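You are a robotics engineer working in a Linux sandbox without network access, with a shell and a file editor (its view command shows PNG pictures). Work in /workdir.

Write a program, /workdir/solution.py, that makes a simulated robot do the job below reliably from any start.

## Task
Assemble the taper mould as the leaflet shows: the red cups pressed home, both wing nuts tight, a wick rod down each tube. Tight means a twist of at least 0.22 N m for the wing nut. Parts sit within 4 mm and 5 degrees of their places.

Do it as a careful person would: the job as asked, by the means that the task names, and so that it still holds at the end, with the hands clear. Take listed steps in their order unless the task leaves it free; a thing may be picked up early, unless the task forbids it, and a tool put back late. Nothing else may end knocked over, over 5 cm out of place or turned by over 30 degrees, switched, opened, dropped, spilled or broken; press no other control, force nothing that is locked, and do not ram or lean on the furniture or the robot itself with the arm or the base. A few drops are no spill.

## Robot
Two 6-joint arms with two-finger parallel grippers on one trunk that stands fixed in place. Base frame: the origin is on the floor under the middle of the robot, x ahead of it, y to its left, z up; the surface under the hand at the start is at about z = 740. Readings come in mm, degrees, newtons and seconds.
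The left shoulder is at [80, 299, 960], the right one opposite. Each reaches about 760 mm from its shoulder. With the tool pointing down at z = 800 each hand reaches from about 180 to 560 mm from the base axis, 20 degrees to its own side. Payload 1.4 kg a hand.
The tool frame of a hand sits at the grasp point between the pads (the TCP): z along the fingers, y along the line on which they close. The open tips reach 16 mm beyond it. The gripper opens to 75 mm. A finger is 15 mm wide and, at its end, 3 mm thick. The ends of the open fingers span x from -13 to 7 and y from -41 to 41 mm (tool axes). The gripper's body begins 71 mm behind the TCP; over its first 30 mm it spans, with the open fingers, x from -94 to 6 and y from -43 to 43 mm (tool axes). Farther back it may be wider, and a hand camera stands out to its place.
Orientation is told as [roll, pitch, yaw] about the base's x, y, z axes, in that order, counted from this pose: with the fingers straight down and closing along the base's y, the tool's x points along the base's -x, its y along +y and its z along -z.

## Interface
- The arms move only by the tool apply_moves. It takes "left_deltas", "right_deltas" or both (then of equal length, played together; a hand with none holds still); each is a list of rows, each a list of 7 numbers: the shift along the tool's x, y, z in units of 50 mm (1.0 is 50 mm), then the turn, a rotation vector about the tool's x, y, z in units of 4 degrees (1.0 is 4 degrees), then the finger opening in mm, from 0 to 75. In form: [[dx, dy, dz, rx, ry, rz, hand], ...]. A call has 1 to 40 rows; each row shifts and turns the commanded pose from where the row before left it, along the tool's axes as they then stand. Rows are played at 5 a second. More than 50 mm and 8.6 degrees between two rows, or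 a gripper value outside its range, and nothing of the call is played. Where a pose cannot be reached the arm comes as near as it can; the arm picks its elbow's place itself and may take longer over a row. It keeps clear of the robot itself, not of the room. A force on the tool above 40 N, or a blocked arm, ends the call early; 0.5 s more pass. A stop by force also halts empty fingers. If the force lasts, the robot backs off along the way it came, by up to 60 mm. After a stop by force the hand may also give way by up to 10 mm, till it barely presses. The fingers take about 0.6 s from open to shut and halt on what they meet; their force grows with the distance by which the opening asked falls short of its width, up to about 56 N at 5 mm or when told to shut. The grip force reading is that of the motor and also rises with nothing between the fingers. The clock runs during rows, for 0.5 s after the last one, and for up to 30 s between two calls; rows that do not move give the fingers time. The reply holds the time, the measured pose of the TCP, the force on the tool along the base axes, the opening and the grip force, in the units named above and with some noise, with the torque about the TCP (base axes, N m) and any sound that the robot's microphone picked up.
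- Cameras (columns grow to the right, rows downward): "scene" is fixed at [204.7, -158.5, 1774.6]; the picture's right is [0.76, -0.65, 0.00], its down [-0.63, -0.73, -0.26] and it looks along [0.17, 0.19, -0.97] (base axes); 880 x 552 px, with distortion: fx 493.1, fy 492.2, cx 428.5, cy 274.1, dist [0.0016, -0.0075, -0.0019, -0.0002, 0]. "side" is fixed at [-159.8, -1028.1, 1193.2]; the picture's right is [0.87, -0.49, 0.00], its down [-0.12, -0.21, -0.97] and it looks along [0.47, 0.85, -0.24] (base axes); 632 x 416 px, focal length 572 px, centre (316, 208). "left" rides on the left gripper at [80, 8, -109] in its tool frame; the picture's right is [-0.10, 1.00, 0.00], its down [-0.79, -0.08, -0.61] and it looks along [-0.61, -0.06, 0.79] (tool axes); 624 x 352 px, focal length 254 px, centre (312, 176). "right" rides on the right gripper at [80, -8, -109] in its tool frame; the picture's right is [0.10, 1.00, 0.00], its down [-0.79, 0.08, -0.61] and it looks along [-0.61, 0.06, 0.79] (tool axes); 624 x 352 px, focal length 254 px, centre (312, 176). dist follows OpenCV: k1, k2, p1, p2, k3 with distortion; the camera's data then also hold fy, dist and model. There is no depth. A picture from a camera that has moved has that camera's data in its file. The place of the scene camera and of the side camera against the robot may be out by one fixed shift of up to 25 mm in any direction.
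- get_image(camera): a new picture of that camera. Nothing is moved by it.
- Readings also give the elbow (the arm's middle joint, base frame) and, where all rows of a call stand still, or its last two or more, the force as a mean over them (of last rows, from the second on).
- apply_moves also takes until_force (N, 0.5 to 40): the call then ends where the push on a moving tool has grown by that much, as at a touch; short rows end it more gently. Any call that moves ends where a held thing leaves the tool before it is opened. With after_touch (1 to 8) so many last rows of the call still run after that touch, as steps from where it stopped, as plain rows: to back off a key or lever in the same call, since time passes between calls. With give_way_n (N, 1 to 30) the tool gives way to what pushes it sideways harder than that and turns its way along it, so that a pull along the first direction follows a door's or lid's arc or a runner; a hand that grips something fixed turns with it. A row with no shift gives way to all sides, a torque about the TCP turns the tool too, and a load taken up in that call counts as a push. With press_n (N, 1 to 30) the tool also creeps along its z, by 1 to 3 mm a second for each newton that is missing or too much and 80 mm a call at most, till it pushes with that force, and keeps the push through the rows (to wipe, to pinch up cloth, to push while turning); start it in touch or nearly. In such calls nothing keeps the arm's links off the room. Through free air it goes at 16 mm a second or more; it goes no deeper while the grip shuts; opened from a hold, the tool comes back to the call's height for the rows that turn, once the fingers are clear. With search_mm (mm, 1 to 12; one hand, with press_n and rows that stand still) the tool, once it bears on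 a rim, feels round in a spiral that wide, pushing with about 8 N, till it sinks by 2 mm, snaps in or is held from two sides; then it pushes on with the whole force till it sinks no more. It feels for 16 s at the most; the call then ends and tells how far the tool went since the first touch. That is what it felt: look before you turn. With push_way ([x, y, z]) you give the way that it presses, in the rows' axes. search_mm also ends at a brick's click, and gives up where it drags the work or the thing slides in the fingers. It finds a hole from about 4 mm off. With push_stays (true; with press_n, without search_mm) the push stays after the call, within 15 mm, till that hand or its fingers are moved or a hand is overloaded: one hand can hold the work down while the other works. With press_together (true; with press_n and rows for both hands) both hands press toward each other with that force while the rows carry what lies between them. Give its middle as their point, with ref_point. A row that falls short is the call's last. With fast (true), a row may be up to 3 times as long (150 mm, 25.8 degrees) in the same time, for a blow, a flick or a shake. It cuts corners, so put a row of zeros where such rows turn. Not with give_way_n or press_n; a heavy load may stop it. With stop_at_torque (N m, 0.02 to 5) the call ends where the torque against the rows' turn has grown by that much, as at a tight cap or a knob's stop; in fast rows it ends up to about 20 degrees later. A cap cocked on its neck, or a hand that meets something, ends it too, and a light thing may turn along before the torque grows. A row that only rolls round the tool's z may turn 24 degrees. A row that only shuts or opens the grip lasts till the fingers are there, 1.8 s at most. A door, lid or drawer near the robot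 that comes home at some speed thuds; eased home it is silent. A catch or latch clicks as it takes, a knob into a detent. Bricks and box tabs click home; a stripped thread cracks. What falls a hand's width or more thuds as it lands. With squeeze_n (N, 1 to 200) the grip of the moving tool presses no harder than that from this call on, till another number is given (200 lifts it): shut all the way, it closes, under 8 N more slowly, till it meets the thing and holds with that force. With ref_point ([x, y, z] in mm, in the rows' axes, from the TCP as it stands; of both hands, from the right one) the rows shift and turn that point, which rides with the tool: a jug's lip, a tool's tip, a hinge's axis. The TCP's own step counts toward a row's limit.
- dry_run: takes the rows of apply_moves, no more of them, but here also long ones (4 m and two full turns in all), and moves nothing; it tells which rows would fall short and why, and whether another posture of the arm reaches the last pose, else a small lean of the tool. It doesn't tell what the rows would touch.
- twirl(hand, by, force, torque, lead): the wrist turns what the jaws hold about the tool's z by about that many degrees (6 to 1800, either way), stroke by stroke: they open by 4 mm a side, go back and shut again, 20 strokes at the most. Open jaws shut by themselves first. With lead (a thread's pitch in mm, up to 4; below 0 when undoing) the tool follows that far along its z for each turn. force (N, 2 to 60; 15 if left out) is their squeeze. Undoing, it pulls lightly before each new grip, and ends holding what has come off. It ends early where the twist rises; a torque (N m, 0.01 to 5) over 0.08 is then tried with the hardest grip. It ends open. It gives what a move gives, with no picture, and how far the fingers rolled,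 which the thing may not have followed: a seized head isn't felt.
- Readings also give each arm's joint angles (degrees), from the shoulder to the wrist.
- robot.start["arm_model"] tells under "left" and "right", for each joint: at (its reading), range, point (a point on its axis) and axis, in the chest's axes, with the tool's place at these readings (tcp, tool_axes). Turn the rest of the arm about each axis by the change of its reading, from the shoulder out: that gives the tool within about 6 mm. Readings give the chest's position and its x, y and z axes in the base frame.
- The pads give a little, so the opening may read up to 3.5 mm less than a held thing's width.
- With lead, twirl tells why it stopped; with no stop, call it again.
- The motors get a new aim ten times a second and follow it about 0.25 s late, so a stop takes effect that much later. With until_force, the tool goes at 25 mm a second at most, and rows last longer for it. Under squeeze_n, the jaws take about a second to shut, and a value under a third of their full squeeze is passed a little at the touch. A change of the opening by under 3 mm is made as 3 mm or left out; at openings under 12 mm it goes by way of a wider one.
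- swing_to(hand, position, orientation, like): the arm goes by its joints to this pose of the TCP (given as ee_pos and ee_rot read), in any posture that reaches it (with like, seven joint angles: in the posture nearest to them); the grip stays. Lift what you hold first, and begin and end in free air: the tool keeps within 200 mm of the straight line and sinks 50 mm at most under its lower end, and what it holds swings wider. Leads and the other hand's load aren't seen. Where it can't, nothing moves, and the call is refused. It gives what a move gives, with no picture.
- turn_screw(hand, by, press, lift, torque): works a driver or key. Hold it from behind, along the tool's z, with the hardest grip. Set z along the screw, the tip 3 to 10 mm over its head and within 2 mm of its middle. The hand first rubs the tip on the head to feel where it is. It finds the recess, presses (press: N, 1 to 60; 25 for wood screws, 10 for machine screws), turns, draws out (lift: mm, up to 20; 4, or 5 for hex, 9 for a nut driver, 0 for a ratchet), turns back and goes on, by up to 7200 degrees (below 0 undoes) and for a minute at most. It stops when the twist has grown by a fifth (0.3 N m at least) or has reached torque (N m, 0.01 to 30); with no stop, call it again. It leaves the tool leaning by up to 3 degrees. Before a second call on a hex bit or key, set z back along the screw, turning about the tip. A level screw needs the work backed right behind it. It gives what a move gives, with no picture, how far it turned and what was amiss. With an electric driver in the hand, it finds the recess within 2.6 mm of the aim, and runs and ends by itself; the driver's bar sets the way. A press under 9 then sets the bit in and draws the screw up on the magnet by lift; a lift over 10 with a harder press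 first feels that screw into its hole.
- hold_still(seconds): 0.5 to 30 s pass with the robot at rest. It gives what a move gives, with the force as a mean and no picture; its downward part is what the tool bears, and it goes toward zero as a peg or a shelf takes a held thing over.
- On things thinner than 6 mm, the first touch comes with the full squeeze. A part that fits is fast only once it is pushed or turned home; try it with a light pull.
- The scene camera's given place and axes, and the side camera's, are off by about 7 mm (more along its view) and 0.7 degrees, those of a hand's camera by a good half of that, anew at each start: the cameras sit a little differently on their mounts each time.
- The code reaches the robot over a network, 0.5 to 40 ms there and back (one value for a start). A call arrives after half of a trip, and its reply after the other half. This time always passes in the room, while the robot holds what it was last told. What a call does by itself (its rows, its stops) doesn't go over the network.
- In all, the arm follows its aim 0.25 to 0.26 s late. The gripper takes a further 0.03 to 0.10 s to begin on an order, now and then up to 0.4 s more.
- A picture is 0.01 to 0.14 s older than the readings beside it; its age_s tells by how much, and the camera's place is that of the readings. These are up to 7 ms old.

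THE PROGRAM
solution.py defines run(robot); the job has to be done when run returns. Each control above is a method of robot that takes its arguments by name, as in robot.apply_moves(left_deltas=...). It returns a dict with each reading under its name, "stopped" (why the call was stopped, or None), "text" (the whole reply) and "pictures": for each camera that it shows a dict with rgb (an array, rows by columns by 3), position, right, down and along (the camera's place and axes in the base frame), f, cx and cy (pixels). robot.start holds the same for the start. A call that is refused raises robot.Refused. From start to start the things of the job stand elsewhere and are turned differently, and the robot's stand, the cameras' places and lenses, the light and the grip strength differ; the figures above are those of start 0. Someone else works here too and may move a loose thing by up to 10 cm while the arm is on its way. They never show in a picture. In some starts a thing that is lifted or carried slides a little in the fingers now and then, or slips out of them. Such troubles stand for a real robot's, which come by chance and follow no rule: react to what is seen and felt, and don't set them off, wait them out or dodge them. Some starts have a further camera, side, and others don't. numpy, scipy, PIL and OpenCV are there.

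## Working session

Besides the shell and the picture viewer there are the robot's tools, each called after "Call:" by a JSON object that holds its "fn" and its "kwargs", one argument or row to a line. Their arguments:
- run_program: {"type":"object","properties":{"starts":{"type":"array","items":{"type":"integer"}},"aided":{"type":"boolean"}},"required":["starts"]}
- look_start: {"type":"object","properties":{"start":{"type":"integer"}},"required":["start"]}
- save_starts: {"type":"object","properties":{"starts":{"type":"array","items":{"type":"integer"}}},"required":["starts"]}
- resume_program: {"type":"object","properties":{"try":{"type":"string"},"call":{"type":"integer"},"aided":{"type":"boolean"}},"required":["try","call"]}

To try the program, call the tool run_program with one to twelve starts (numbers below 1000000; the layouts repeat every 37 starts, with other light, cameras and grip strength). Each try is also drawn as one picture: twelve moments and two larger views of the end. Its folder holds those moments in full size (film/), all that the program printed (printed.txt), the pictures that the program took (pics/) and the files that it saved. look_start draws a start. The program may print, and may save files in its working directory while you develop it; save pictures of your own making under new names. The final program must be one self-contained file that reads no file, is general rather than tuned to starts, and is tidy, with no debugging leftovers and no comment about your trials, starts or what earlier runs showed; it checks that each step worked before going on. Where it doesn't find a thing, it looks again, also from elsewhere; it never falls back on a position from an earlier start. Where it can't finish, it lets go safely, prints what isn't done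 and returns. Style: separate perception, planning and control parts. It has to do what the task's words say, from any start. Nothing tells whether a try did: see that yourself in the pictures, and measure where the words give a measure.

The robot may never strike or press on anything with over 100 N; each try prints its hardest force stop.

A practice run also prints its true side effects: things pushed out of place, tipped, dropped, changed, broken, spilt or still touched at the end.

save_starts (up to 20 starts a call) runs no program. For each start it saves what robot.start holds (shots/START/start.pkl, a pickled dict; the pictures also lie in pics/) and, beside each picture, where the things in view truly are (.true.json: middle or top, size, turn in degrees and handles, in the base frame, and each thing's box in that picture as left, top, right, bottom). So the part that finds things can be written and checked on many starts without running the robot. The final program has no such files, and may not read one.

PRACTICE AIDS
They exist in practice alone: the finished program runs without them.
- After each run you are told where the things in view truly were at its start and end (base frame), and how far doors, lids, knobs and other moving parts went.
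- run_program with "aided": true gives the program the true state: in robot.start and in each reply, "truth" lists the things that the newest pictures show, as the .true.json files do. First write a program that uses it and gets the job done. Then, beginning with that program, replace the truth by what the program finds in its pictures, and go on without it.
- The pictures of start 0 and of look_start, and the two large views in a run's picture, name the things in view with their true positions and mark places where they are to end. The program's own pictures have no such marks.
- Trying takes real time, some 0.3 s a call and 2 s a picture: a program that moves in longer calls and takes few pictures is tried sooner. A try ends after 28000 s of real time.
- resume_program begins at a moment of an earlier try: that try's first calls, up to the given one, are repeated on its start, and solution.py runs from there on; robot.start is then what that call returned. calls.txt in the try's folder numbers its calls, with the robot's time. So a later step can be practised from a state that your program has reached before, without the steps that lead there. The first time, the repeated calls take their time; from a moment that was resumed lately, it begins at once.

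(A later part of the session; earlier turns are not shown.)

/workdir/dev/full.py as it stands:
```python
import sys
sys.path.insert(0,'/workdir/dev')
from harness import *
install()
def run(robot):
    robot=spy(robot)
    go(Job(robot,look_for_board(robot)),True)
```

```bash
cd /workdir/dev; cat harness.py; cat lg.sh; tail -5 full.py; ls ../runs | tail -30
```

```text
"""dev harness: logging, checkpoints, truth comparison"""
import gzip,sys,pickle,time,os,traceback,functools
sys.path.insert(0,'/workdir/dev')
import importlib.util,shutil
if not os.path.exists('mould.py') and os.getcwd()!='/workdir': shutil.copy('/workdir/dev/mould.py','mould_used.py')
import mould
from mould import *
cv2.setNumThreads(1)
np.set_printoptions(precision=1,suppress=True,linewidth=220)
NAME={'cup':CUP,'tube':TUBE,'nut':NUT,'rod':ROD,'plate':PLATE}
KN={k.name:k for k in KINDS}
Kind.__reduce__=lambda self:(kind_named,(self.name,))
def kind_named(n): return KN[n]
class St: cap=3000; calls=0; t=0; truth=[]; base=None; log=None; rec=[]; nv=0; job=None
def log(*a):
    if St.log is None: St.log=open('log.txt','w')
    print(f'{St.calls:4d} {St.t:4.0f}',*a,file=St.log,flush=True)
class Spy:
    def __init__(s,r): s.r=r; s.start=r.start; s.Refused=r.Refused; s.note(r.start)
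    def note(s,rep):
        St.t=rep.get('t',St.t) or St.t
        T=rep.get('truth')
        if T is not None and St.base is not None:
            T=T['things'] if isinstance(T,dict) else T
            St.truth=[(next((k for n,k in NAME.items() if n in t['name']),None),np.array(t['centre'])-St.base,t['yaw'],t['tilt']) for t in T]
    def __getattr__(s,n):
        if n=='r': raise AttributeError
        f=getattr(s.r,n)
        def g(**k):
            rep=f(**k); St.calls+=1; s.note(rep)
            snd=[l for l in rep['text'].split('\n') if l.startswith('heard')]
            snd+=[l[:150] for l in rep['text'].split('\n') if 'reach' in l or 'short' in l]
            if St.t>St.cap: raise RuntimeError('time cap')
            if snd or rep.get('stopped'): log('   !!',rep.get('stopped') or '',*snd)
            return rep
        return g
    def __reduce__(s): return (int,(0,))
def centre(kind,frame): V=kind.vertices; return carry(frame,(V.min(0)+V.max(0))/2)
def vs_truth(kind,frame):
    c=centre(kind,frame); L=[t for t in St.truth if t[0] is kind]
    s=f'{kind.name.split()[-1]} {c} tilt {angle_between(axis_of(frame),EZ)/DEG:.0f}'
    if L:
        t=min(L,key=lambda t:norm(t[1]-c))
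        if norm(t[1]-c)<40: s+=f' err {c-t[1]} ttilt {t[3]} tyaw {t[2]:.0f}'
    return s
def state(a):
    return f'tcp {pos(a.tool)} sl {slant(a.tool)/DEG:.0f} F {a.force} M {(a.moment*100).round().astype(int)} w {a.width} g {a.grip_force:.0f}'
def safe(f,*a,**k):
    try: f(*a,**k)
    except Exception as e: log('LOGERR',repr(e))
def wrap(cls,name,after=None,before=None):
    if not hasattr(cls,name): return
    f=getattr(cls,name)
    @functools.wraps(f)
    def g(self,*a,**k):
        if before: safe(before,self,*a,**k)
        t0=time.process_time(); r=f(self,*a,**k); St.cpu=time.process_time()-t0
        if after: safe(after,self,r,*a,**k)
        return r
    setattr(cls,name,g)
def held(h): return ' held '+vs_truth(h.part.kind,h.arm.tool@invert(h.grip)) if h.part else ''
def after_observe(h,v,*a,**k):
    if v is None: log('  LOOK FAILED'); return
    f=getattr(v,'fit',None); s=f'  look{St.nv} {h.arm.side[0]} '+(f'{f.found}/{f.sought} s{f.surprise:.0f} m{pos(v.camera@invert(h.arm.model.seat()))-pos(h.arm.tool)}' if f else '')+f' cpu{St.cpu:.1f}'
    if h.part and hasattr(v,'held'): s+=f' hf {v.held.found}/{v.held.sought} s{v.held.surprise:.0f} d{difference(v.held.frame,invert(h.grip))/[1,1,1,DEG,DEG,DEG]}'+held(h)
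    log(s+' n='+''.join(str(len(h.workspace.loose(k))) for k in(CUP,TUBE,PLATE,NUT,ROD)))
    os.makedirs('views',exist_ok=True)
    w=copy.copy(v); w.likenesses={}; w.rgb=cv2.imencode('.png',v.rgb)[1]; w.free=cv2.imencode('.png',v.free)[1]
    w.side,w.width,w.seat,w.tool,w.truth=h.arm.side,h.arm.width,h.arm.model.seat(),h.arm.tool,St.truth
    w.hold=(h.part.kind,h.grip) if h.part else None; w.parts=[(p.kind,p.frame,p.place) for p in h.workspace.parts]
    pickle.dump(w,open(f'views/{St.nv:03d}.pkl','wb')); St.nv+=1
def load_view(path):
    w=pickle.load(open(path,'rb')); w.rgb=cv2.imdecode(w.rgb,1); w.free=cv2.imdecode(w.free,0); return w
def after_play(a,r,*x,**k): St.rec.append((St.calls,St.t,a.side,a.command,a.joints,a.bias.copy(),a.force,a.moment,a.width,a.tool))
def checkpoint(job,*a,**k):
    if not St.ck: return
    os.makedirs('ck',exist_ok=True)
    for h in job.hands.values(): h.arm.reply={k:v for k,v in h.arm.reply.items() if k!='pictures'}
    with gzip.open(f'ck/{St.calls}.pkl','wb',compresslevel=1) as f: f.write(pickle.dumps((job,St.calls,St.base)))
    log('checkpoint',St.calls)
St.ck=True
View.__getstate__=lambda v:{**v.__dict__,'likenesses':{}}
def load_ck(path):
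    b=open(path,'rb').read(); job,c,base=pickle.loads(gzip.decompress(b) if b[:2]==b'\x1f\x8b' else b); W=job.workspace
    if not hasattr(job.planner,'used_rests'):
        job.planner.used_rests=[]
        for h in job.hands.values(): h.place=None; h.failures=0; h.arm.sounds=''
        for p in W.parts: p.fast=p.__dict__.get('tight',False) or (p.kind is CUP and p.place is not None)
    if not hasattr(W,'lost'): W.lost={}; W.held=next((h.part for h in job.hands.values() if h.part),None); job.unsurveyed=[]
    if not hasattr(W,'sought'): W.sought=None
    for p in W.parts:
        if 'checked' not in p.__dict__ and p.place is not None: p.checked=True; p.fast=p.fast or p.kind is ROD
    return job,c,base
def go(job,begin=False,kinds=ORDER):
    try:
        if begin: job.begin()
        done=all(job.mount(k) for k in kinds); job.end(); log('DONE' if done else 'NOT DONE'); print('done',done)
    except Exception as e:
        log(traceback.format_exc()); print(repr(e))
    inventory(job); finish()
def resume(robot,path):
    job,St.calls,St.base=load_ck(path); job.robot=Spy(robot)
    for h in job.hands.values(): h.arm.robot=job.robot
    return job
def finish(): pickle.dump(St.rec,open('rec.pkl','wb')); log('cpu',round(time.process_time()))
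def install():
    wrap(Hand,'observe',after_observe); wrap(Arm,'play',after_play)
    wrap(Arm,'settle',lambda a,r,g,p=(0,0,0),**k:log('  settled',carry(a.tool,p)-carry(g,p),state(a)))
    wrap(Arm,'sink',lambda a,r,g,p=(0,0,0),*x,**k:log('  sunk',carry(a.tool,p)-carry(g,p),state(a)))
    wrap(Hand,'grasp',lambda h,r,p:log(' took',state(h.arm)),lambda h,p:log('TAKE',p.side,vs_truth(p.part.kind,p.part.frame),f'cost {p.cost:.1f} slant {slant(p.tool)/DEG:.0f} open {p.opening:.0f}'))
    wrap(Planner,'revised',lambda P,r,p:log('  revised',vs_truth(p.part.kind,p.part.frame)))
    wrap(Planner,'plan_taking',lambda P,r,*a,**k:log(f'planned cpu{St.cpu:.1f} {r.cost:.1f}'))
    wrap(Planner,'plan_putting',lambda P,r,s,p,g,*a:log(f' PUT {r.place}{"" if r.for_good else "w"} cost {r.cost:.1f} cpu{St.cpu:.1f}',*( (pos(r.goal),f'slant {slant(r.goal@g)/DEG:.0f}') if r.goal is not None else ())))
    wrap(Planner,'plan_riddance',lambda P,r,s,p,g:log(f' RIDDANCE cost {r.cost:.1f}',pos(r.goal),f'slant {slant(r.goal@g)/DEG:.0f}'))
    wrap(Hand,'holds_back',lambda h,r,g:log('  holds back',r,state(h.arm)))
    wrap(Hand,'press_home',lambda h,r,*a,**k:log('  pressed',state(h.arm)))
    wrap(Hand,'stir',lambda h,r,g,rad:log('  stirred',rad,f'{h.height_over(g):.1f}',state(h.arm)))
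    wrap(Job,'inspect',lambda j,r,p,*a,**k:log(' inspected',p))
    wrap(Workspace,'_shown_in_place',lambda W,r,p,v:log(f'  confirm {p.kind.name} yaw {yaw_of(p.frame)/DEG:.0f} ev '+' '.join('%.2f'%x for x in r),vs_truth(p.kind,p.frame)) if p in W.parts or min(r)>.4 else None)
    wrap(Arm,'push',lambda a,r,f,*x,**k:log('  pushed',f,state(a)))
    def conf(W,r,p,v):
        if hasattr(p,'check'):
            (sh,q),f=p.check; log(f'  confirm {p.kind.name} yaw {yaw_of(f.frame)/DEG:.0f} ev {sh:.2f} {q:.2f} fit {f.found}/{f.sought} d{difference(f.frame,p.frame)/[1,1,1,DEG,DEG,DEG]}',vs_truth(p.kind,p.frame))
    wrap(Workspace,'lose',None,lambda W,p:log('  LOSE',vs_truth(p.kind,p.frame)))
    wrap(Job,'search',lambda j,r,k:log(' searched',k.name,'missing',j.workspace.missing(k)),lambda j,k:log('SEARCH',k.name))
    wrap(Planner,'plan_turning',lambda P,r,n:log(f'TURN {r.side} lean {r.lean/DEG:.0f} cost {r.cost:.1f}'))
    wrap(NutTurner,'stroke',lambda t,r,s:log('  stroke',r,f'roll {t.roll/DEG:.0f} yaw {yaw_of(t.nut.frame)/DEG:.0f}',vs_truth(NUT,t.nut.frame),f'tcpz {pos(t.arm.tool)[2]:.1f}'))
    wrap(NutTurner,'wrench',lambda t,r:log('  wrenched',r,state(t.arm)),lambda t:log('  wrench',state(t.arm)))
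    wrap(Job,'step',lambda j,r,k:checkpoint(j)); wrap(Job,'recover',lambda j,r:checkpoint(j))
    mould.print=lambda *a:log('INTERR' if 'again' in str(a[0]) else 'SAYS',*a)
    wrap(Hand,'let_go',lambda h,r,*a,**k:log('  let go',vs_truth(r.kind,r.frame),state(h.arm)))
def spy(robot):
    T=robot.start.get('truth')
    if T is not None:
        T=T['things'] if isinstance(T,dict) else T
        c=[t for t in T if t['name']=='guide plate'][0]['centre']; St.base=np.array([c[0]-127,c[1],0.])
    return Spy(robot)
def inventory(job):
    for p in job.workspace.parts: log('   *',p.place,vs_truth(p.kind,p.frame))
#!/bin/bash
# lg.sh run from to [pattern]
grep -E "${4:-sunk|pressed|settled|INTERR|!!|PUT|TAKE|let go|held|Error}" /workdir/runs/$1/log.txt | sed -E 's/cpu[0-9.]+ //; s/ M \[[^]]*\]//; s/ tyaw -?[0-9]+//; s/ n=[0-9]+//; s/ +/ /g; s/\[ /[/g' | awk -v a=$2 -v b=$3 '$1>=a && $1<=b' | cut -c1-${W:-165}
from harness import *
install()
def run(robot):
    robot=spy(robot)
    go(Job(robot,look_for_board(robot)),True)
024_start122
024_start124
024_start127
024_start145
024_start146
025_start111
025_start112
025_start113
025_start114
025_start117
025_start118
025_start119
025_start122
025_start124
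025_start127
025_start145
025_start146
026_start112
026_start113
026_start114
026_start115
026_start116
026_start118
026_start119
026_start124
026_start135
026_start136
026_start143
026_start144
027_start115
```

```bash
cd /workdir/dev; W=200 ./lg.sh 026_start113 880 1100 'sunk|INTERR|!!|PUT|TAKE|let go|held|confirm|stirred|LOSE|SEARCH|revised|took' | tail -90
```

```text
 883 2160 sunk [0.6 -0.3 3.1] tcp [115. -317.1 868.8] sl 23 F [-1.6 0.3 -0.6] w 35.6 g 0
 884 2164 took tcp [114.7 -317.1 868.9] sl 23 F [-0.3 -0.3 0.1] w 5.4 g 19
 885 2164 look192 r 49/53 s1 m[-0. 0. 0.] hf 23/30 s1 d[0.3 0.3 -0.2 0.5 -0.4 -0.5] held rod [116.7 -320.5 809.5] tilt 0 err [0.7 -0.5 -0.5] ttilt 1
 886 2166 PUT 1 cost 0.5 [0. -26. 874.] slant 23
 888 2170 look193 r 131/147 s3 m[-0.4 0. -0.2] hf 24/32 s1 d[0.5 0.1 -0.3 0.5 -0.8 0.1] held rod [-1.7 -26.6 935.5] tilt 0 err [1.3 0.4 0.5] ttilt 1
 893 2179 look194 r 129/147 s11 m[0.3 -0.7 0. ] hf 21/30 s1 d[0.4 0.2 -0.2 0.5 -0.6 0.2] held rod [-2.2 -25.7 928.7] tilt 1 err [-0.2 1.3 -0.3] ttilt 1
 898 2188 look195 r 132/149 s4 m[0.1 -0.4 -0. ] hf 25/31 s1 d[0.4 0.1 -0.2 0.6 -0.4 0.3] held rod [-1.4 -25.7 927.8] tilt 1 err [0.6 1.3 -0.2] ttilt 1
 899 2190 sunk [-2.5 -2.4 -6.1] tcp [-5.7 -26.2 969. ] sl 23 F [0.1 -0.9 -0.4] w 5.4 g 19
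 900 2194 sunk [1.6 0.3 3.3] tcp [-3.3 -25.2 887.4] sl 23 F [1. 0.2 2.2] w 5.4 g 18
 901 2194 look196 r 129/136 s1 m[-0.2 0.2 0.2] hf 27/30 s1 d[0.3 0.4 -0.1 0.7 -0.4 0.3] held rod [1.2 -25.4 828. ] tilt 1 err [0.2 -0.4 0. ] ttilt 1
 902 2195 let go rod [1.2 -25.4 828. ] tilt 1 err [0.2 -0.4 0. ] ttilt 0 tcp [-3.3 -25.2 887.1] sl 23 F [-0.1 0.2 -0.1] w 15.5 g 0
 904 2197 confirm wick rod yaw 179 ev 1.00 0.85 0.89 rod [0. -26. 827.7] tilt 0 err [-1. -1. -0.3] ttilt 0
 904 2197 SEARCH wick rod
 908 2208 TAKE right rod [-77.7 -20.8 755.8] tilt 90 cost 9.1 slant 45 open 46
 910 2212 INTERR Trying again: the part lies otherwise than it seemed.
 912 2216 TAKE right rod [-128.5 -73.9 755.7] tilt 90 cost 20.7 slant 0 open 48
 914 2219 LOSE rod [-88. -16. 755.9] tilt 90
 914 2219 LOSE rod [-128.5 -73.9 755.7] tilt 90
 914 2219 INTERR Trying again: the part isn't where it was.
 916 2222 SEARCH wick rod
 922 2238 TAKE right rod [-80. -19.8 755.8] tilt 90 cost 9.1 slant 45 open 46
 924 2243 revised rod [-86.6 -17.6 755.8] tilt 90
 926 2244 LOSE rod [-86.6 -17.6 755.8] tilt 90
 926 2244 INTERR Trying again: the part isn't where it was.
 929 2256 TAKE left rod [-85.2 -93.7 755.7] tilt 90 err [0.8 12.3 -6.3] ttilt 82 cost 17.3 slant 45 open 46
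 931 2262 LOSE rod [-85.2 -93.7 755.7] tilt 90 err [0.8 12.3 -6.3] ttilt 82
 931 2262 INTERR Trying again: the part isn't where it was.
 934 2272 TAKE right rod [-100.9 31.2 755.7] tilt 90 cost 9.2 slant 45 open 46
 936 2278 LOSE rod [-100.9 31.2 755.7] tilt 90
 936 2278 INTERR Trying again: the part isn't where it was.
 938 2281 SEARCH wick rod
 943 2299 TAKE left rod [-82.1 -96.9 755.8] tilt 90 err [3.9 9.1 -6.2] ttilt 82 cost 17.3 slant 45 open 46
 945 2305 LOSE rod [-82.1 -96.9 755.8] tilt 90 err [3.9 9.1 -6.2] ttilt 82
 945 2305 INTERR Trying again: the part isn't where it was.
 947 2308 SEARCH wick rod
 960 2351 TAKE left rod [-80.3 -100.8 755.8] tilt 90 err [5.7 5.2 -6.2] ttilt 82 cost 17.3 slant 45 open 46
 962 2357 LOSE rod [-80.3 -100.8 755.8] tilt 90 err [5.7 5.2 -6.2] ttilt 82
 962 2357 INTERR Trying again: the part isn't where it was.
 964 2361 SEARCH wick rod
 969 2381 TAKE right rod [-119.4 -119.4 755.8] tilt 90 err [-33.4 -13.4 -6.2] ttilt 82 cost 23.4 slant 8 open 46
 971 2387 LOSE rod [-119.4 -119.4 755.8] tilt 90 err [-33.4 -13.4 -6.2] ttilt 82
 971 2387 INTERR Trying again: the part isn't where it was.
 973 2390 SEARCH wick rod
 977 2400 TAKE right rod [-79.2 -23.6 755.7] tilt 90 cost 8.0 slant 52 open 46
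 979 2406 revised rod [-73.2 -33.1 765. ] tilt 90
 981 2408 revised rod [-75.3 -26.9 767.4] tilt 90
 985 2419 sunk [-0.2 -0.2 0. ] tcp [-112.2 -68. 778.5] sl 52 F [-0.1 -0.2 -0.2] w 45.7 g 0
 986 2421 took tcp [-112.6 -67.4 778.5] sl 52 F [0. -0.2 -0.7] w 24.8 g 17
 987 2421 look219 r 109/147 s7 m[0.7 -0.1 0.3] hf 5/38 s0 d[-0.5 -0. -0.3 -0.1 -0. 0.1] held rod [-75.5 -26.4 767.7] tilt 90
 990 2428 look220 r 102/121 s2 m[0.4 -0.3 0.1] hf 3/39 s0 d[0.6 0. 0.4 -0. -0. 0. ] held rod [-43.4 229.6 791.7] tilt 83
 992 2434 sunk [-1.1 0.7 1.7] tcp [-78.7 193.1 779. ] sl 45 F [0.7 -0.6 1.1] w 24.8 g 16
 993 2435 let go rod [-40.6 230.3 761.3] tilt 83 tcp [-78.5 193.1 779.2] sl 45 F [0.1 -0.7 -0.1] w 39.6 g 0
 995 2445 TAKE left rod [-119.8 -89.8 755.7] tilt 90 cost 22.1 slant 8 open 46
 997 2452 LOSE rod [-119.8 -89.8 755.7] tilt 90
 997 2452 INTERR Trying again: the part isn't where it was.
1000 2464 TAKE right rod [-40.5 230.5 755.8] tilt 90 cost 8.0 slant 53 open 46
1002 2470 INTERR Trying again: the part lies otherwise than it seemed.
1004 2474 TAKE right rod [-40.8 237. 755.8] tilt 90 cost 9.0 slant 45 open 46
1006 2476 revised rod [-44.5 238.5 755.8] tilt 90
1008 2478 revised rod [-45. 235.8 755.8] tilt 90
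1011 2486 sunk [0.9 2.2 3.5] tcp [-68.2 190.3 768.3] sl 46 F [0.4 0.2 0.2] w 45.7 g 0
1012 2488 took tcp [-68.1 190.2 768.3] sl 46 F [-0.6 0.5 1.5] w 28.4 g 17
1013 2488 look225 r 90/114 s1 m[0.2 -0.1 -0. ] hf 33/48 s8 d[0. -0. -0. 0. 0. 0.] held rod [-44.9 236.1 753.1] tilt 85
1014 2490 PUT 0 cost 34.3 [0. -78. 874.] slant 39
1016 2498 look226 r 130/139 s1 m[0.1 0.1 0.2] hf 31/39 s2 d[-0.7 0.3 -0.3 0.3 2.1 -0.4] held rod [-1.2 -77.8 931.3] tilt 1
1021 2507 look227 r 125/139 s0 m[-0.1 -0. -0.1] hf 30/39 s2 d[-0.7 0.1 -0.2 0.4 2.2 -0.6] held rod [-0.4 -77.9 930.2] tilt 0
1022 2509 sunk [0.3 -0.5 2.9] tcp [-0.2 -88.5 971.2] sl 39 F [-1.4 0. -0.3] w 28.1 g 17
1023 2514 sunk [2.9 0.2 4.6] tcp [1.8 -88.3 881.8] sl 39 F [1. 0.2 -0.3] w 28.1 g 17
1024 2514 look228 r 108/119 s3 m[-0.4 -0.1 -0.3] hf 29/39 s1 d[-0.5 0.2 -0.2 -0. 1.9 -0.1] held rod [2.2 -77.6 829.2] tilt 1
1025 2515 let go rod [2.2 -77.6 829.2] tilt 1 tcp [1.8 -88.5 881.6] sl 39 F [0.4 0.5 0.3] w 40.3 g 0
1027 2516 confirm wick rod yaw 10 ev 0.95 0.73 0.31 rod [0. -78. 827.7] tilt 0
```

```bash
cd /workdir/dev; grep -n -E "INTERR|!!|LOSE" ../runs/026_start113/log.txt | awk '$2<915' | tail -22 | cut -c1-200; W=200 ./lg.sh 026_start113 760 884 'INTERR|!!|PUT|TAKE|let go|confirm|LOSE|SEARCH|took' | tail -40; ls ../runs/026_start113 ../runs/026_start113/film; cat hv.py
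```

```text
370: 463 1010 INTERR Trying again: the part lies otherwise than it seemed.
385: 480 1049    !! stopped in row 8 (right hand): the held thing left the tool; the commanded pose is now the measured one
386: 480 1049 INTERR Trying again: stopped in row 8 (right hand): the held thing left the tool; the commanded pose is now the measured one.
387: 481 1050   LOSE nut [-119.2   13.8  774.8] tilt 27 err [-3.2 -8.2 14.8] ttilt 95 tyaw 66
401: 495 1079    !! stopped in row 5 (left hand): the held thing left the tool; the commanded pose is now the measured one
402: 495 1079 INTERR Trying again: stopped in row 5 (left hand): the held thing left the tool; the commanded pose is now the measured one.
403: 496 1081   LOSE nut [-118.6   20.   785.8] tilt 97 err [-4.6 -0.  25.8] ttilt 95 tyaw 46
419: 512 1117    !! stopped in row 17 (right hand): the held thing left the tool; the commanded pose is now the measured one
420: 512 1117 INTERR Trying again: stopped in row 17 (right hand): the held thing left the tool; the commanded pose is now the measured one.
421: 513 1118   LOSE nut [-125.3   14.9  789.9] tilt 119 err [ 5.7 11.9 29.9] ttilt 119 tyaw -3
482: 615 1441    !! stopped in row 7 (left hand): the torque grew by the amount asked; the commanded pose is now the measured one
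516: 659 1548 INTERR Trying again: the wick rod doesn't go in.
534: 683 1620 INTERR Trying again: the wick rod doesn't go in.
552: 707 1693 INTERR Trying again: the wick rod doesn't go in.
570: 731 1766 INTERR Trying again: the wick rod doesn't go in.
586: 750 1833 INTERR Trying again: the wick rod doesn't go in.
596: 761 1864   LOSE rod [-87.9 -96.  755.8] tilt 90 err [-1.9 10.  -6.2] ttilt 82 tyaw 120
598: 761 1864 INTERR Trying again: the part isn't where it was.
723: 910 2212 INTERR Trying again: the part lies otherwise than it seemed.
727: 914 2219   LOSE rod [-88.  -16.  755.9] tilt 90
728: 914 2219   LOSE rod [-128.5  -73.9  755.7] tilt 90
730: 914 2219 INTERR Trying again: the part isn't where it was.
 761 1864 LOSE rod [-87.9 -96. 755.8] tilt 90 err [-1.9 10. -6.2] ttilt 82
 761 1864 INTERR Trying again: the part isn't where it was.
 763 1868 SEARCH wick rod
 819 2046 TAKE right rod [43.5 -319.4 809.6] tilt 0 err [-0.5 0.6 -0.4] ttilt 1 cost 2.7 slant 37 open 29
 827 2061 took tcp [43.3 -314. 865.4] sl 38 F [-0.5 0.8 0.6] w 5.4 g 20
 829 2064 PUT 3 cost 1.4 [0. 78. 874.] slant 38
 845 2094 let go rod [0.9 78.5 827.6] tilt 1 err [0.9 -0.5 -0.4] ttilt 0 tcp [-4.6 78.9 883.6] sl 38 F [-0.7 -1.1 -0.2] w 15.5 g 0
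 847 2095 confirm wick rod yaw 179 ev 1.00 0.90 0.89 rod [0. 78. 827.7] tilt 0 err [0. -1. -0.3] ttilt 0
 847 2095 TAKE right rod [-95.3 -318.3 809.8] tilt 0 err [-0.3 0.7 -0.2] ttilt 1 cost 1.9 slant 30 open 29
 855 2112 took tcp [-96. -312.5 865.8] sl 30 F [0.1 -1.1 0.9] w 5.4 g 18
 857 2114 PUT 2 cost 1.1 [0. 26. 874.] slant 30
 873 2144 let go rod [0.2 27. 828. ] tilt 1 err [0.2 0. -0. ] ttilt 0 tcp [-6. 27.3 884.2] sl 31 F [-0.2 -0.7 0. ] w 15.5 g 0
 875 2145 confirm wick rod yaw 170 ev 1.00 0.65 0.89 rod [0. 26. 827.7] tilt 0 err [0. -1. -0.3] ttilt 0
 875 2145 TAKE right rod [116.6 -320.6 809.5] tilt 0 err [0.6 -0.6 -0.5] ttilt 1 cost 1.9 slant 22 open 36
 884 2164 took tcp [114.7 -317.1 868.9] sl 23 F [-0.3 -0.3 0.1] w 5.4 g 19
../runs/026_start113:
calls.txt
ck
film
film.png
log.txt
mould_used.py
pics
printed.txt
rec.pkl
solution.py
views

../runs/026_start113/film:
00_0s.png
01_75s.png
02_171s.png
03_272s.png
04_550s.png
05_855s.png
06_1089s.png
07_1468s.png
08_1977s.png
09_2202s.png
10_2314s.png
11_2521s.png
"""show held views: hv.py run n n n"""
from harness import *
def heldview(w,fit=True,scale=2):
    im=cv2.resize(w.rgb,None,fx=scale,fy=scale,interpolation=cv2.INTER_CUBIC)
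    if w.hold:
        kind,grip=w.hold; c=copy.copy(w); c.camera=w.seat
        e=part_edges(c,kind,invert(grip)); e=e[~c.behind(e[:,0],bounds(finger_pieces(w.width)+HAND_BODY))]
        for a in ((c.project(e[:,0])+.5)*scale).astype(int): cv2.circle(im,tuple(a.tolist()),1,(0,255,255),-1)
    return im
def grid_sheet(ims,n,name='/workdir/tmp/a.png'):
    ims=list(ims)
    while len(ims)%n: ims.append(ims[0]*0)
    cv2.imwrite(name,np.vstack([np.hstack(ims[i:i+n]) for i in range(0,len(ims),n)])[...,::-1])
if __name__=='__main__':
    ims=[]
    for a in sys.argv[1:]:
        if not a.isdigit(): run=a; continue
        w=load_view(f'/workdir/runs/{run}/views/{int(a):03d}.pkl'); im=heldview(w)[160:560,424:824].copy(); cv2.putText(im,a,(2,14),0,.5,(255,255,0)); ims.append(im)
    grid_sheet(ims,min(4,len(ims)))
```

```bash
cd /workdir/dev; W=210 ./lg.sh 026_start113 636 765 'sunk|INTERR|!!|PUT|TAKE|let go|held|confirm|LOSE|SEARCH|took' | awk 'NR<=26 || NR>=58'; grep -n "TAKE.*rod" ../runs/026_start113/log.txt | head -1 | cut -c1-200
```

```text
 636 1474 look136 r 29/64 s1 m[0. 0. 0.] hf 19/31 s0 d[-0. 0.1 -0.1 -0.1 0. 0.5] held rod [-25.4 -320.3 809.8] tilt 0 err [0.6 0.7 -0.2] ttilt 1
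 637 1476 PUT 3 cost 1.3 [0. 78. 874.] slant 37
 639 1481 look137 r 103/106 s5 m[-0.4 0.1 -0.4] hf 16/29 s0 d[-0.1 0.2 -0.1 -0.4 0.1 0.1] held rod [-3. 77.8 938.5] tilt 0 err [-0. -0.2 0.5] ttilt 1
 644 1490 look138 r 108/112 s1 m[-0.2 0.1 -0.2] hf 18/29 s0 d[-0.1 0.3 -0.2 -0.1 0.2 -0.1] held rod [-1.2 75.6 929. ] tilt 1 err [-0.2 -0.4 0. ] ttilt 1
 649 1499 look139 r 114/117 s2 m[0.2 -0.3 0. ] hf 15/31 s1 d[0.9 0.1 0.4 0.1 0. 0.2] held rod [-3. 75.1 924.3] tilt 1 err [0. 0.1 3.3] ttilt 2
 650 1502 sunk [-2.6 -3.7 -9.3] tcp [-8.7 77.1 963.3] sl 37 F [1.1 0.3 0. ] w 5.0 g 17
 651 1506 sunk [1.8 0.7 6.9] tcp [-6.8 79.1 888.4] sl 38 F [0. -0.3 4.1] w 5.0 g 17
 653 1516 sunk [1.9 0.3 6.9] tcp [-7. 79.1 888.4] sl 38 F [-1. -0.3 2.8] w 5.0 g 18
 655 1527 sunk [2.5 -0.2 6.9] tcp [-6.4 78.7 888.4] sl 38 F [0. 0. 3.8] w 5.0 g 17
 657 1538 sunk [2.4 -0.3 6.9] tcp [-6.5 78.6 888.3] sl 38 F [-0.8 0.5 3.3] w 5.0 g 17
 659 1548 sunk [2.8 -0.7 6.6] tcp [-6.1 78.4 888.1] sl 38 F [-0.3 -0.3 3.8] w 5.0 g 17
 659 1548 INTERR Trying again: the wick rod doesn't go in.
 661 1551 PUT 3 cost 1.3 [0. 78. 874.] slant 37
 663 1554 look140 r 103/106 s1 m[-0.2 0.3 -0. ] hf 11/32 s0 d[0.5 0.2 0.2 0.3 0. 0. ] held rod [-2.7 79.4 937.9] tilt 0 err [1.3 -0.6 3.9] ttilt 2
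 668 1563 look141 r 110/113 s1 m[-0.1 0. -0.1] hf 14/31 s1 d[1.1 0.1 0.5 -0.1 0. 0.2] held rod [-2.3 76.2 928.3] tilt 1 err [0.7 0.2 4.3] ttilt 2
 673 1572 look142 r 116/120 s1 m[-0.1 0.1 -0.2] hf 14/31 s1 d[0.9 0.2 0.4 0.1 0. 0.3] held rod [-3.1 74.6 923. ] tilt 2 err [0.9 -0.4 4. ] ttilt 3
 674 1574 sunk [-4. -3.1 -6.9] tcp [-10. 77.1 965.7] sl 37 F [1.3 2.3 0.6] w 5.0 g 17
 675 1578 sunk [2.5 0.3 6.8] tcp [-6.1 78.7 888.3] sl 38 F [-1.5 0.3 3.9] w 5.0 g 17
 677 1589 sunk [2.5 0.8 7.1] tcp [-6.2 78.9 888.5] sl 38 F [-0.3 0. 2.4] w 5.0 g 17
 679 1599 sunk [2.6 0.2 6.9] tcp [-6.3 78.4 888.4] sl 38 F [-0.5 -0.1 2.6] w 5.0 g 17
 681 1610 sunk [2.5 -0.2 6.7] tcp [-6.2 78.2 888.2] sl 38 F [-2. -0.1 2.9] w 5.0 g 17
 683 1620 sunk [2.5 0.2 6.6] tcp [-6.1 78.5 888.1] sl 38 F [-1. 0.1 2.1] w 5.0 g 17
 683 1620 INTERR Trying again: the wick rod doesn't go in.
 685 1624 PUT 3 cost 1.3 [0. 78. 874.] slant 37
 687 1626 look143 r 113/117 s3 m[-0.2 -0.1 -0.4] hf 9/32 s1 d[0.9 0.2 0.3 0.3 0.1 -0. ] held rod [-3.6 76. 929.4] tilt 1 err [1.4 -0. 4.4] ttilt 3
 692 1636 look144 r 108/113 s6 m[0.3 -0.6 -0.1] hf 14/31 s1 d[1.2 0.1 0.6 -0. 0.1 0.4] held rod [-1.4 77.7 924.2] tilt 1 err [0.6 0.7 4.2] ttilt 2
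 757 1850 let go rod [-90.8 -97.8 768.1] tilt 83 err [-4.8 8.2 6.1] ttilt 82 tcp [-120. -50.6 782.2] sl 46 F [-0.5 -0.7 3.6] w 15.1 g 0
 759 1859 TAKE left rod [-87.9 -96. 755.8] tilt 90 err [-1.9 10. -6.2] ttilt 82 cost 16.5 slant 53 open 46
 761 1864 LOSE rod [-87.9 -96. 755.8] tilt 90 err [-1.9 10. -6.2] ttilt 82
 761 1864 INTERR Trying again: the part isn't where it was.
 763 1868 SEARCH wick rod
490: 626 1457 TAKE right rod [ -26.2 -321.   809.9] tilt 0 err [-1.2  0.  -0.1] ttilt 1 tyaw -90 cost 2.7 slant 37 open 29
```

View /workdir/runs/026_start113/film.png

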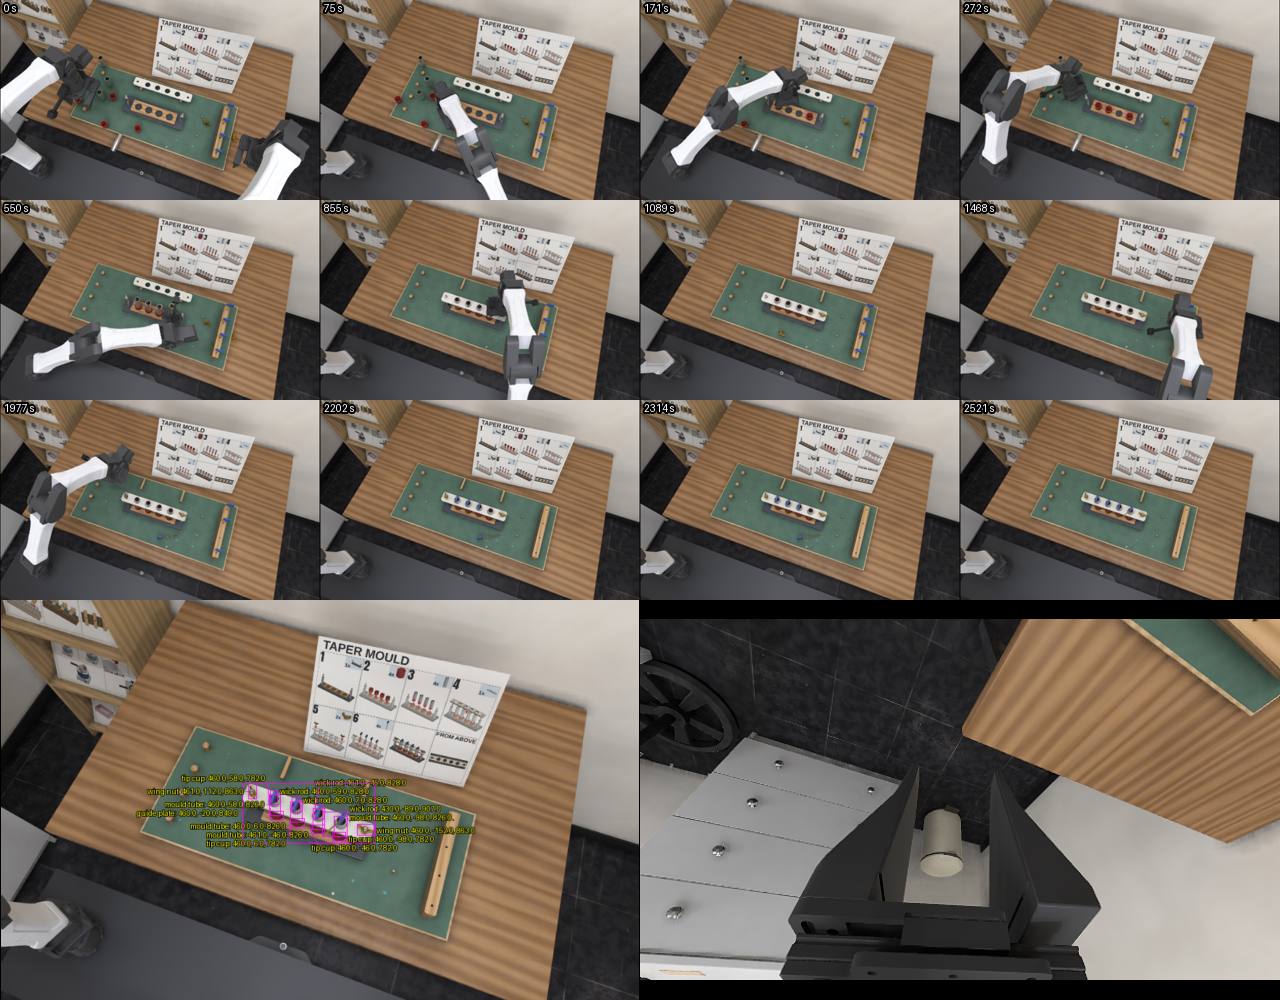

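```bash
cd /workdir/dev; sed -n 60,190p src/b_shapes.py; grep -h "confirm wick" ../runs/026_*/log.txt | awk '{print}' | sed -E 's/ +/ /g; s/.*yaw ([-0-9]+) ev ([-0-9. ]+) rod.*err (\[[^]]*\]) ttilt ([0-9]+) tyaw (-?[0-9]+).*/\1|\5|\2|\4/' | tr '\n' ';' | cut -c1-3000
```

```text
BLOCK = corners((-28, -110, BASE_TOP), (28, 110, BLOCK_TOP))
RACK = corners((-114.7, -333, MAT_TOP), (129.7, -307, 798))
RESTS = [corners((94, y - 5, MAT_TOP), (160, y + 5, 767)) for y in (-102, 102)]
PEGS = [(x, 320, 8.5, 772) for x in (-95, -25, 45, 115)] + [(x, -225, 3, 762) for x in (-39, 59)]
POSTS = [cylinder(radius, BASE_TOP, top, (0, y), 12) for y in STUDS for radius, top in ((8, POST_TOP), (4, STUD_TOP))]

# Colour contrasts: weights of log R, G, B whose sum is lower on the thing than round it.
GREEN, OFF_GREEN, RED, BLUE = (2, -2, 0), (-1, 2, -1), (-1, 1, 0), (1, 0, -1)
BRASS, WOOD, DARK, BRIGHT = (-0.5, -0.5, 1), (-2, 2, 0), (0.4, 0.4, 0.4), (0, 0, -0.8)
LIT_WOOD, HOLE_IN_WOOD, MIRROR = (-0.8, 0, 0), (0.8, 0, 0), (0, 0, -1.2)


@dataclass(eq=False)
class Kind:
    """A kind of part. Its z is the axis that points up in the finished mould."""

    name: str
    count: int
    colour: tuple
    pieces: list
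    rests: list  # the directions of the part that can point up when it lies on something level
    round: bool = False  # alike at any turn about z; the others are alike after half a turn
    grain: float = 3.0  # the size of the smallest features that tell its pose
    coloured: float = 0.94  # the share of its width that shows its colour; a tube's sides mirror the table
    stout: int = None  # how many of its pieces, from the first on, it can be held by

    def __post_init__(self):
        self.vertices = np.concatenate(self.pieces)
        shown = [piece * (self.coloured, self.coloured, 1) for piece in self.pieces]
        self.skin = skin(shown, 0.7 * self.grain).astype(np.float32)
        self.wires = wireframe(self.pieces, 6).astype(np.float32)
        self.body = wireframe(self.pieces[:self.stout], 6)
        self.middle = self.skin.mean(0)
        self.radius = norm(self.vertices - self.middle).max()


@dataclass(eq=False)
class Part:
    kind: Kind
    frame: np.ndarray
    views: list = field(default_factory=list)  # the latest pictures that show it where it is
    place: int = None  # the number of its place, once it is in the mould
    sharp: bool = False  # whether its pose has been fitted to these views
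    assurance: float = 0.0  # how sure it is which end of a cup is the open one, up to 1
    clarity: float = 1.0  # the share of its outline that the views show where it was fitted
    fast: bool = False  # whether a cup has been pressed home, a nut tightened, or a rod put in for good
    checked: bool = False  # whether it has been seen in its place since it was last handled

    @property
    def slack(self):
        return self.place is not None and self.kind in (CUP, NUT, ROD) and not self.fast

    @property
    def doubtful(self):
        """A patch of the table's wood may pass for a nut by its colour, but not by its outline."""
        return self.kind is NUT and self.place is None and self.clarity < 0.45

    @property
    def middle(self):
        return carry(self.frame, self.kind.middle)

    @property
    def pieces(self):
        return [carry(self.frame, piece) for piece in self.kind.pieces]

    @property
    def tilt(self):
        return angle_between(axis_of(self.frame), EZ)

    def overlap(self, other):
        """The share of this part that lies inside another."""
        points = carry(invert(other.frame) @ self.frame, self.kind.skin)
        heights = [(points @ planes[:, :3].T + planes[:, 3]).max(1) for planes in map(faces, other.kind.pieces)]
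        return (np.min(heights, 0) < 1).mean()


WING = [(7.9, -2.9), (14.9, 0.2), (18.95, 8.1), (17, 15.4), (11.7, 14.2), (7.3, 6.2)]
HUB = np.r_[cylinder(8.4, -5.3, 0, sides=20)[:20], cylinder(7.2, 0, 6.3, sides=20)[20:]]
FLAG, FLAG_TAB = [(14.9, -7), (14.9, 4.6), (9, 10.65)], [(10.6, -7), (4.9, -14.3)]
PLATE_OUTLINE = [(i * x, j * y) for x, y in ((150, 17), (145, 22)) for i in (-1, 1) for j in (-1, 1)]

CUP = Kind("cup", 4, RED, [cylinder(16, -15, 15)], [EZ, EX], round=True)
TUBE = Kind("tube", 4, BRIGHT, [cylinder(12, -41, 41)], [EZ, EX], round=True, coloured=0.65)
PLATE = Kind("guide plate", 1, BRIGHT, [np.array([(x, y, z) for x, y in PLATE_OUTLINE for z in (-4.0, 4.0)])], [EZ],
             grain=8.0, coloured=1.0)
NUT = Kind("wing nut", 2, BRASS, [HUB, slab(WING, 3.1), slab(mirrored(WING), 3.1)],
           unit([EZ, (0, 0.875, -0.485), (0.27, 0.96, -0.09), (-0.27, 0.96, -0.09)]), grain=2.0, coloured=1.0)
ROD = Kind("wick rod", 4, BLUE, [slab(FLAG + mirrored(FLAG), 5.5), slab(FLAG_TAB + mirrored(FLAG_TAB), 5),
                                 cylinder(1.5, -103.3, -14, sides=8)], [EY], grain=2.5, stout=2)
KINDS = (PLATE, CUP, ROD, NUT, TUBE)
ORDER = (CUP, TUBE, PLATE, NUT, ROD)  # as on the leaflet
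PLACES = {
    CUP: [pose(position=(0, y, BASE_TOP + 15)) for y in SOCKETS],
    TUBE: [pose(position=(0, y, 826.0)) for y in SOCKETS],
    PLATE: [pose(about(EZ, np.pi / 2), (0, 0, POST_TOP + 4))],
    NUT: [pose(position=(0, y, THREAD_START)) for y in STUDS],
    ROD: [pose(position=(0, y, 874.0)) for y in SOCKETS],
}

# A finger by its levels from the tip on: z, the x of its back, its thickness. Its front is flat.
FINGER_LEVELS = ((16, -3, 2.5), (12.5, -7.5, 3), (-12, -30, 7.5), (-50, -64, 25), (-71, -88, 25))
FINGER_FRONT = 6.0
FINGER_PAD = np.array([(x, 0, z) for z, back, _ in FINGER_LEVELS[:3] for x in (back, FINGER_FRONT)])
FINGER_OUTLINE = np.array([(6.18, 21.56, -46), (6.09, 7.54, -12.35), (5.8, 2.94, 14.57), (5.3, 0.35, 16.48),
                           (-7.43, -0.46, 12.56), (-44.06, 1.66, -28)])
HAND_BODY = [corners((-94, -43, -90), (6, 43, -68)), cylinder(32, -196, -90, (-44, 0), 10)]
WIDE_OPEN = 75.0


def finger_pieces(opening):
    return [np.array([(x, side * (opening / 2 + y), z) for z, back, thickness in levels
                      for x in (back, FINGER_FRONT) for y in (0, thickness)])
            for side in (1, -1) for levels in (FINGER_LEVELS[:3], FINGER_LEVELS[2:])]


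def hand_pieces(opening):
    return finger_pieces(opening) + HAND_BODY


def camera_pieces(seat):
    housing = carry(seat, corners((-14, -14, -26), (14, 14, 1)))
    return [housing, np.r_[corners((-20, -7, -124), (-18, 7, -108)), carry(seat, corners((-7, 0, -26), (7, 8, -12)))]]


PLATFORM = corners((-250, -420, 810), (160, 420, 893))


def link_pieces(shoulder, points):
    """Rough boxes round the arm's links, from the points of its joints."""
    cube, joints = corners((-38, -38, -38), (38, 38, 38)), carry(shoulder, points)
    return [np.r_[cube + a, cube + b] for a, b in zip(joints[1:4], joints[2:5])] + [1.6 * cube + joints[4]]
30|-150|1.00 0.75 0.89|0;31|-150|1.00 0.81 0.73|0;162|180|1.00 0.63 0.38|0;5|-180|1.00 0.74 0.71|0;-0|-180|1.00 0.87 0.82|0;178|1|0.98 0.88 0.82|0;179|0|1.00 0.90 0.89|0;170|0|1.00 0.65 0.89|0;179|0|1.00 0.85 0.89|0;1027 2516 confirm wick rod yaw 10 ev 0.95 0.73 0.31 rod [ 0. -78. 827.7] tilt 0;179|0|1.00 0.90 0.82|0;44|-135|0.98 0.97 0.93|0;44|-135|1.00 0.93 0.91|0;119|-61|0.94 0.74 0.87|0;121|-61|1.00 0.81 0.82|0;1|0|1.00 0.78 0.89|0;0|1|1.00 1.00 0.89|0;177|0|1.00 0.82 0.97|0;179|0|1.00 0.83 0.72|0;177|-2|1.00 0.85 0.89|0;179|0|1.00 0.97 0.92|0;169|0|1.00 0.67 0.52|0;180|0|1.00 0.81 0.84|0;1|0|1.00 1.00 0.86|0;171|0|0.96 0.70 0.59|0;179|0|1.00 0.89 0.92|0;1|0|1.00 0.70 0.83|0;45|-135|1.00 0.94 0.91|0;45|-135|1.00 0.94 0.81|0;1|-180|1.00 0.77 0.86|0;180|-180|1.00 0.67 0.79|0;179|-180|1.00 0.97 0.91|0;59|59|0.93 0.97 0.87|0;58|59|1.00 0.90 0.74|0;174|0|1.00 0.64 0.78|0;179|0|1.00 0.81 0.85|0;179|0|1.00 0.97 0.86|0;163|-10|1.00 0.70 0.55|0;29|-150|1.00 0.83 0.95|0;30|-150|1.00 0.89 0.78|0;44|-136|1.00 0.79 0.74|0;44|-136|1.00 0.89 0.84|0;137|-44|1.00 0.85 0.89|0;136|-44|1.00 0.81 0.85|0;1|-1|1.00 1.00 0.79|0;1468 3748 confirm wick rod yaw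 123 ev 1.00 0.87 0.55 rod [ 0. 26. 827.7] tilt 0;1470 3753 confirm wick rod yaw 149 ev 1.00 0.55 0.46 rod [ 0. 26. 827.7] tilt 0;136|135|0.95 0.82 0.93|0;135|135|1.00 0.81 0.85|0;-0|180|1.00 0.82 0.91|0;-179|1|1.00 0.80 0.84|0;0|0|1.00 1.00 0.78|0;180|2|1.00 0.85 0.75|0;0|0|1.00 0.79 0.67|0;28|-151|1.00 0.85 0.92|0;30|-151|1.00 0.77 0.78|0;3|180|1.00 0.82 0.86|0;179|-180|1.00 0.71 0.76|0;3|-179|1.00 0.86 0.88|0;175|175|1.00 0.95 0.91|0;
```

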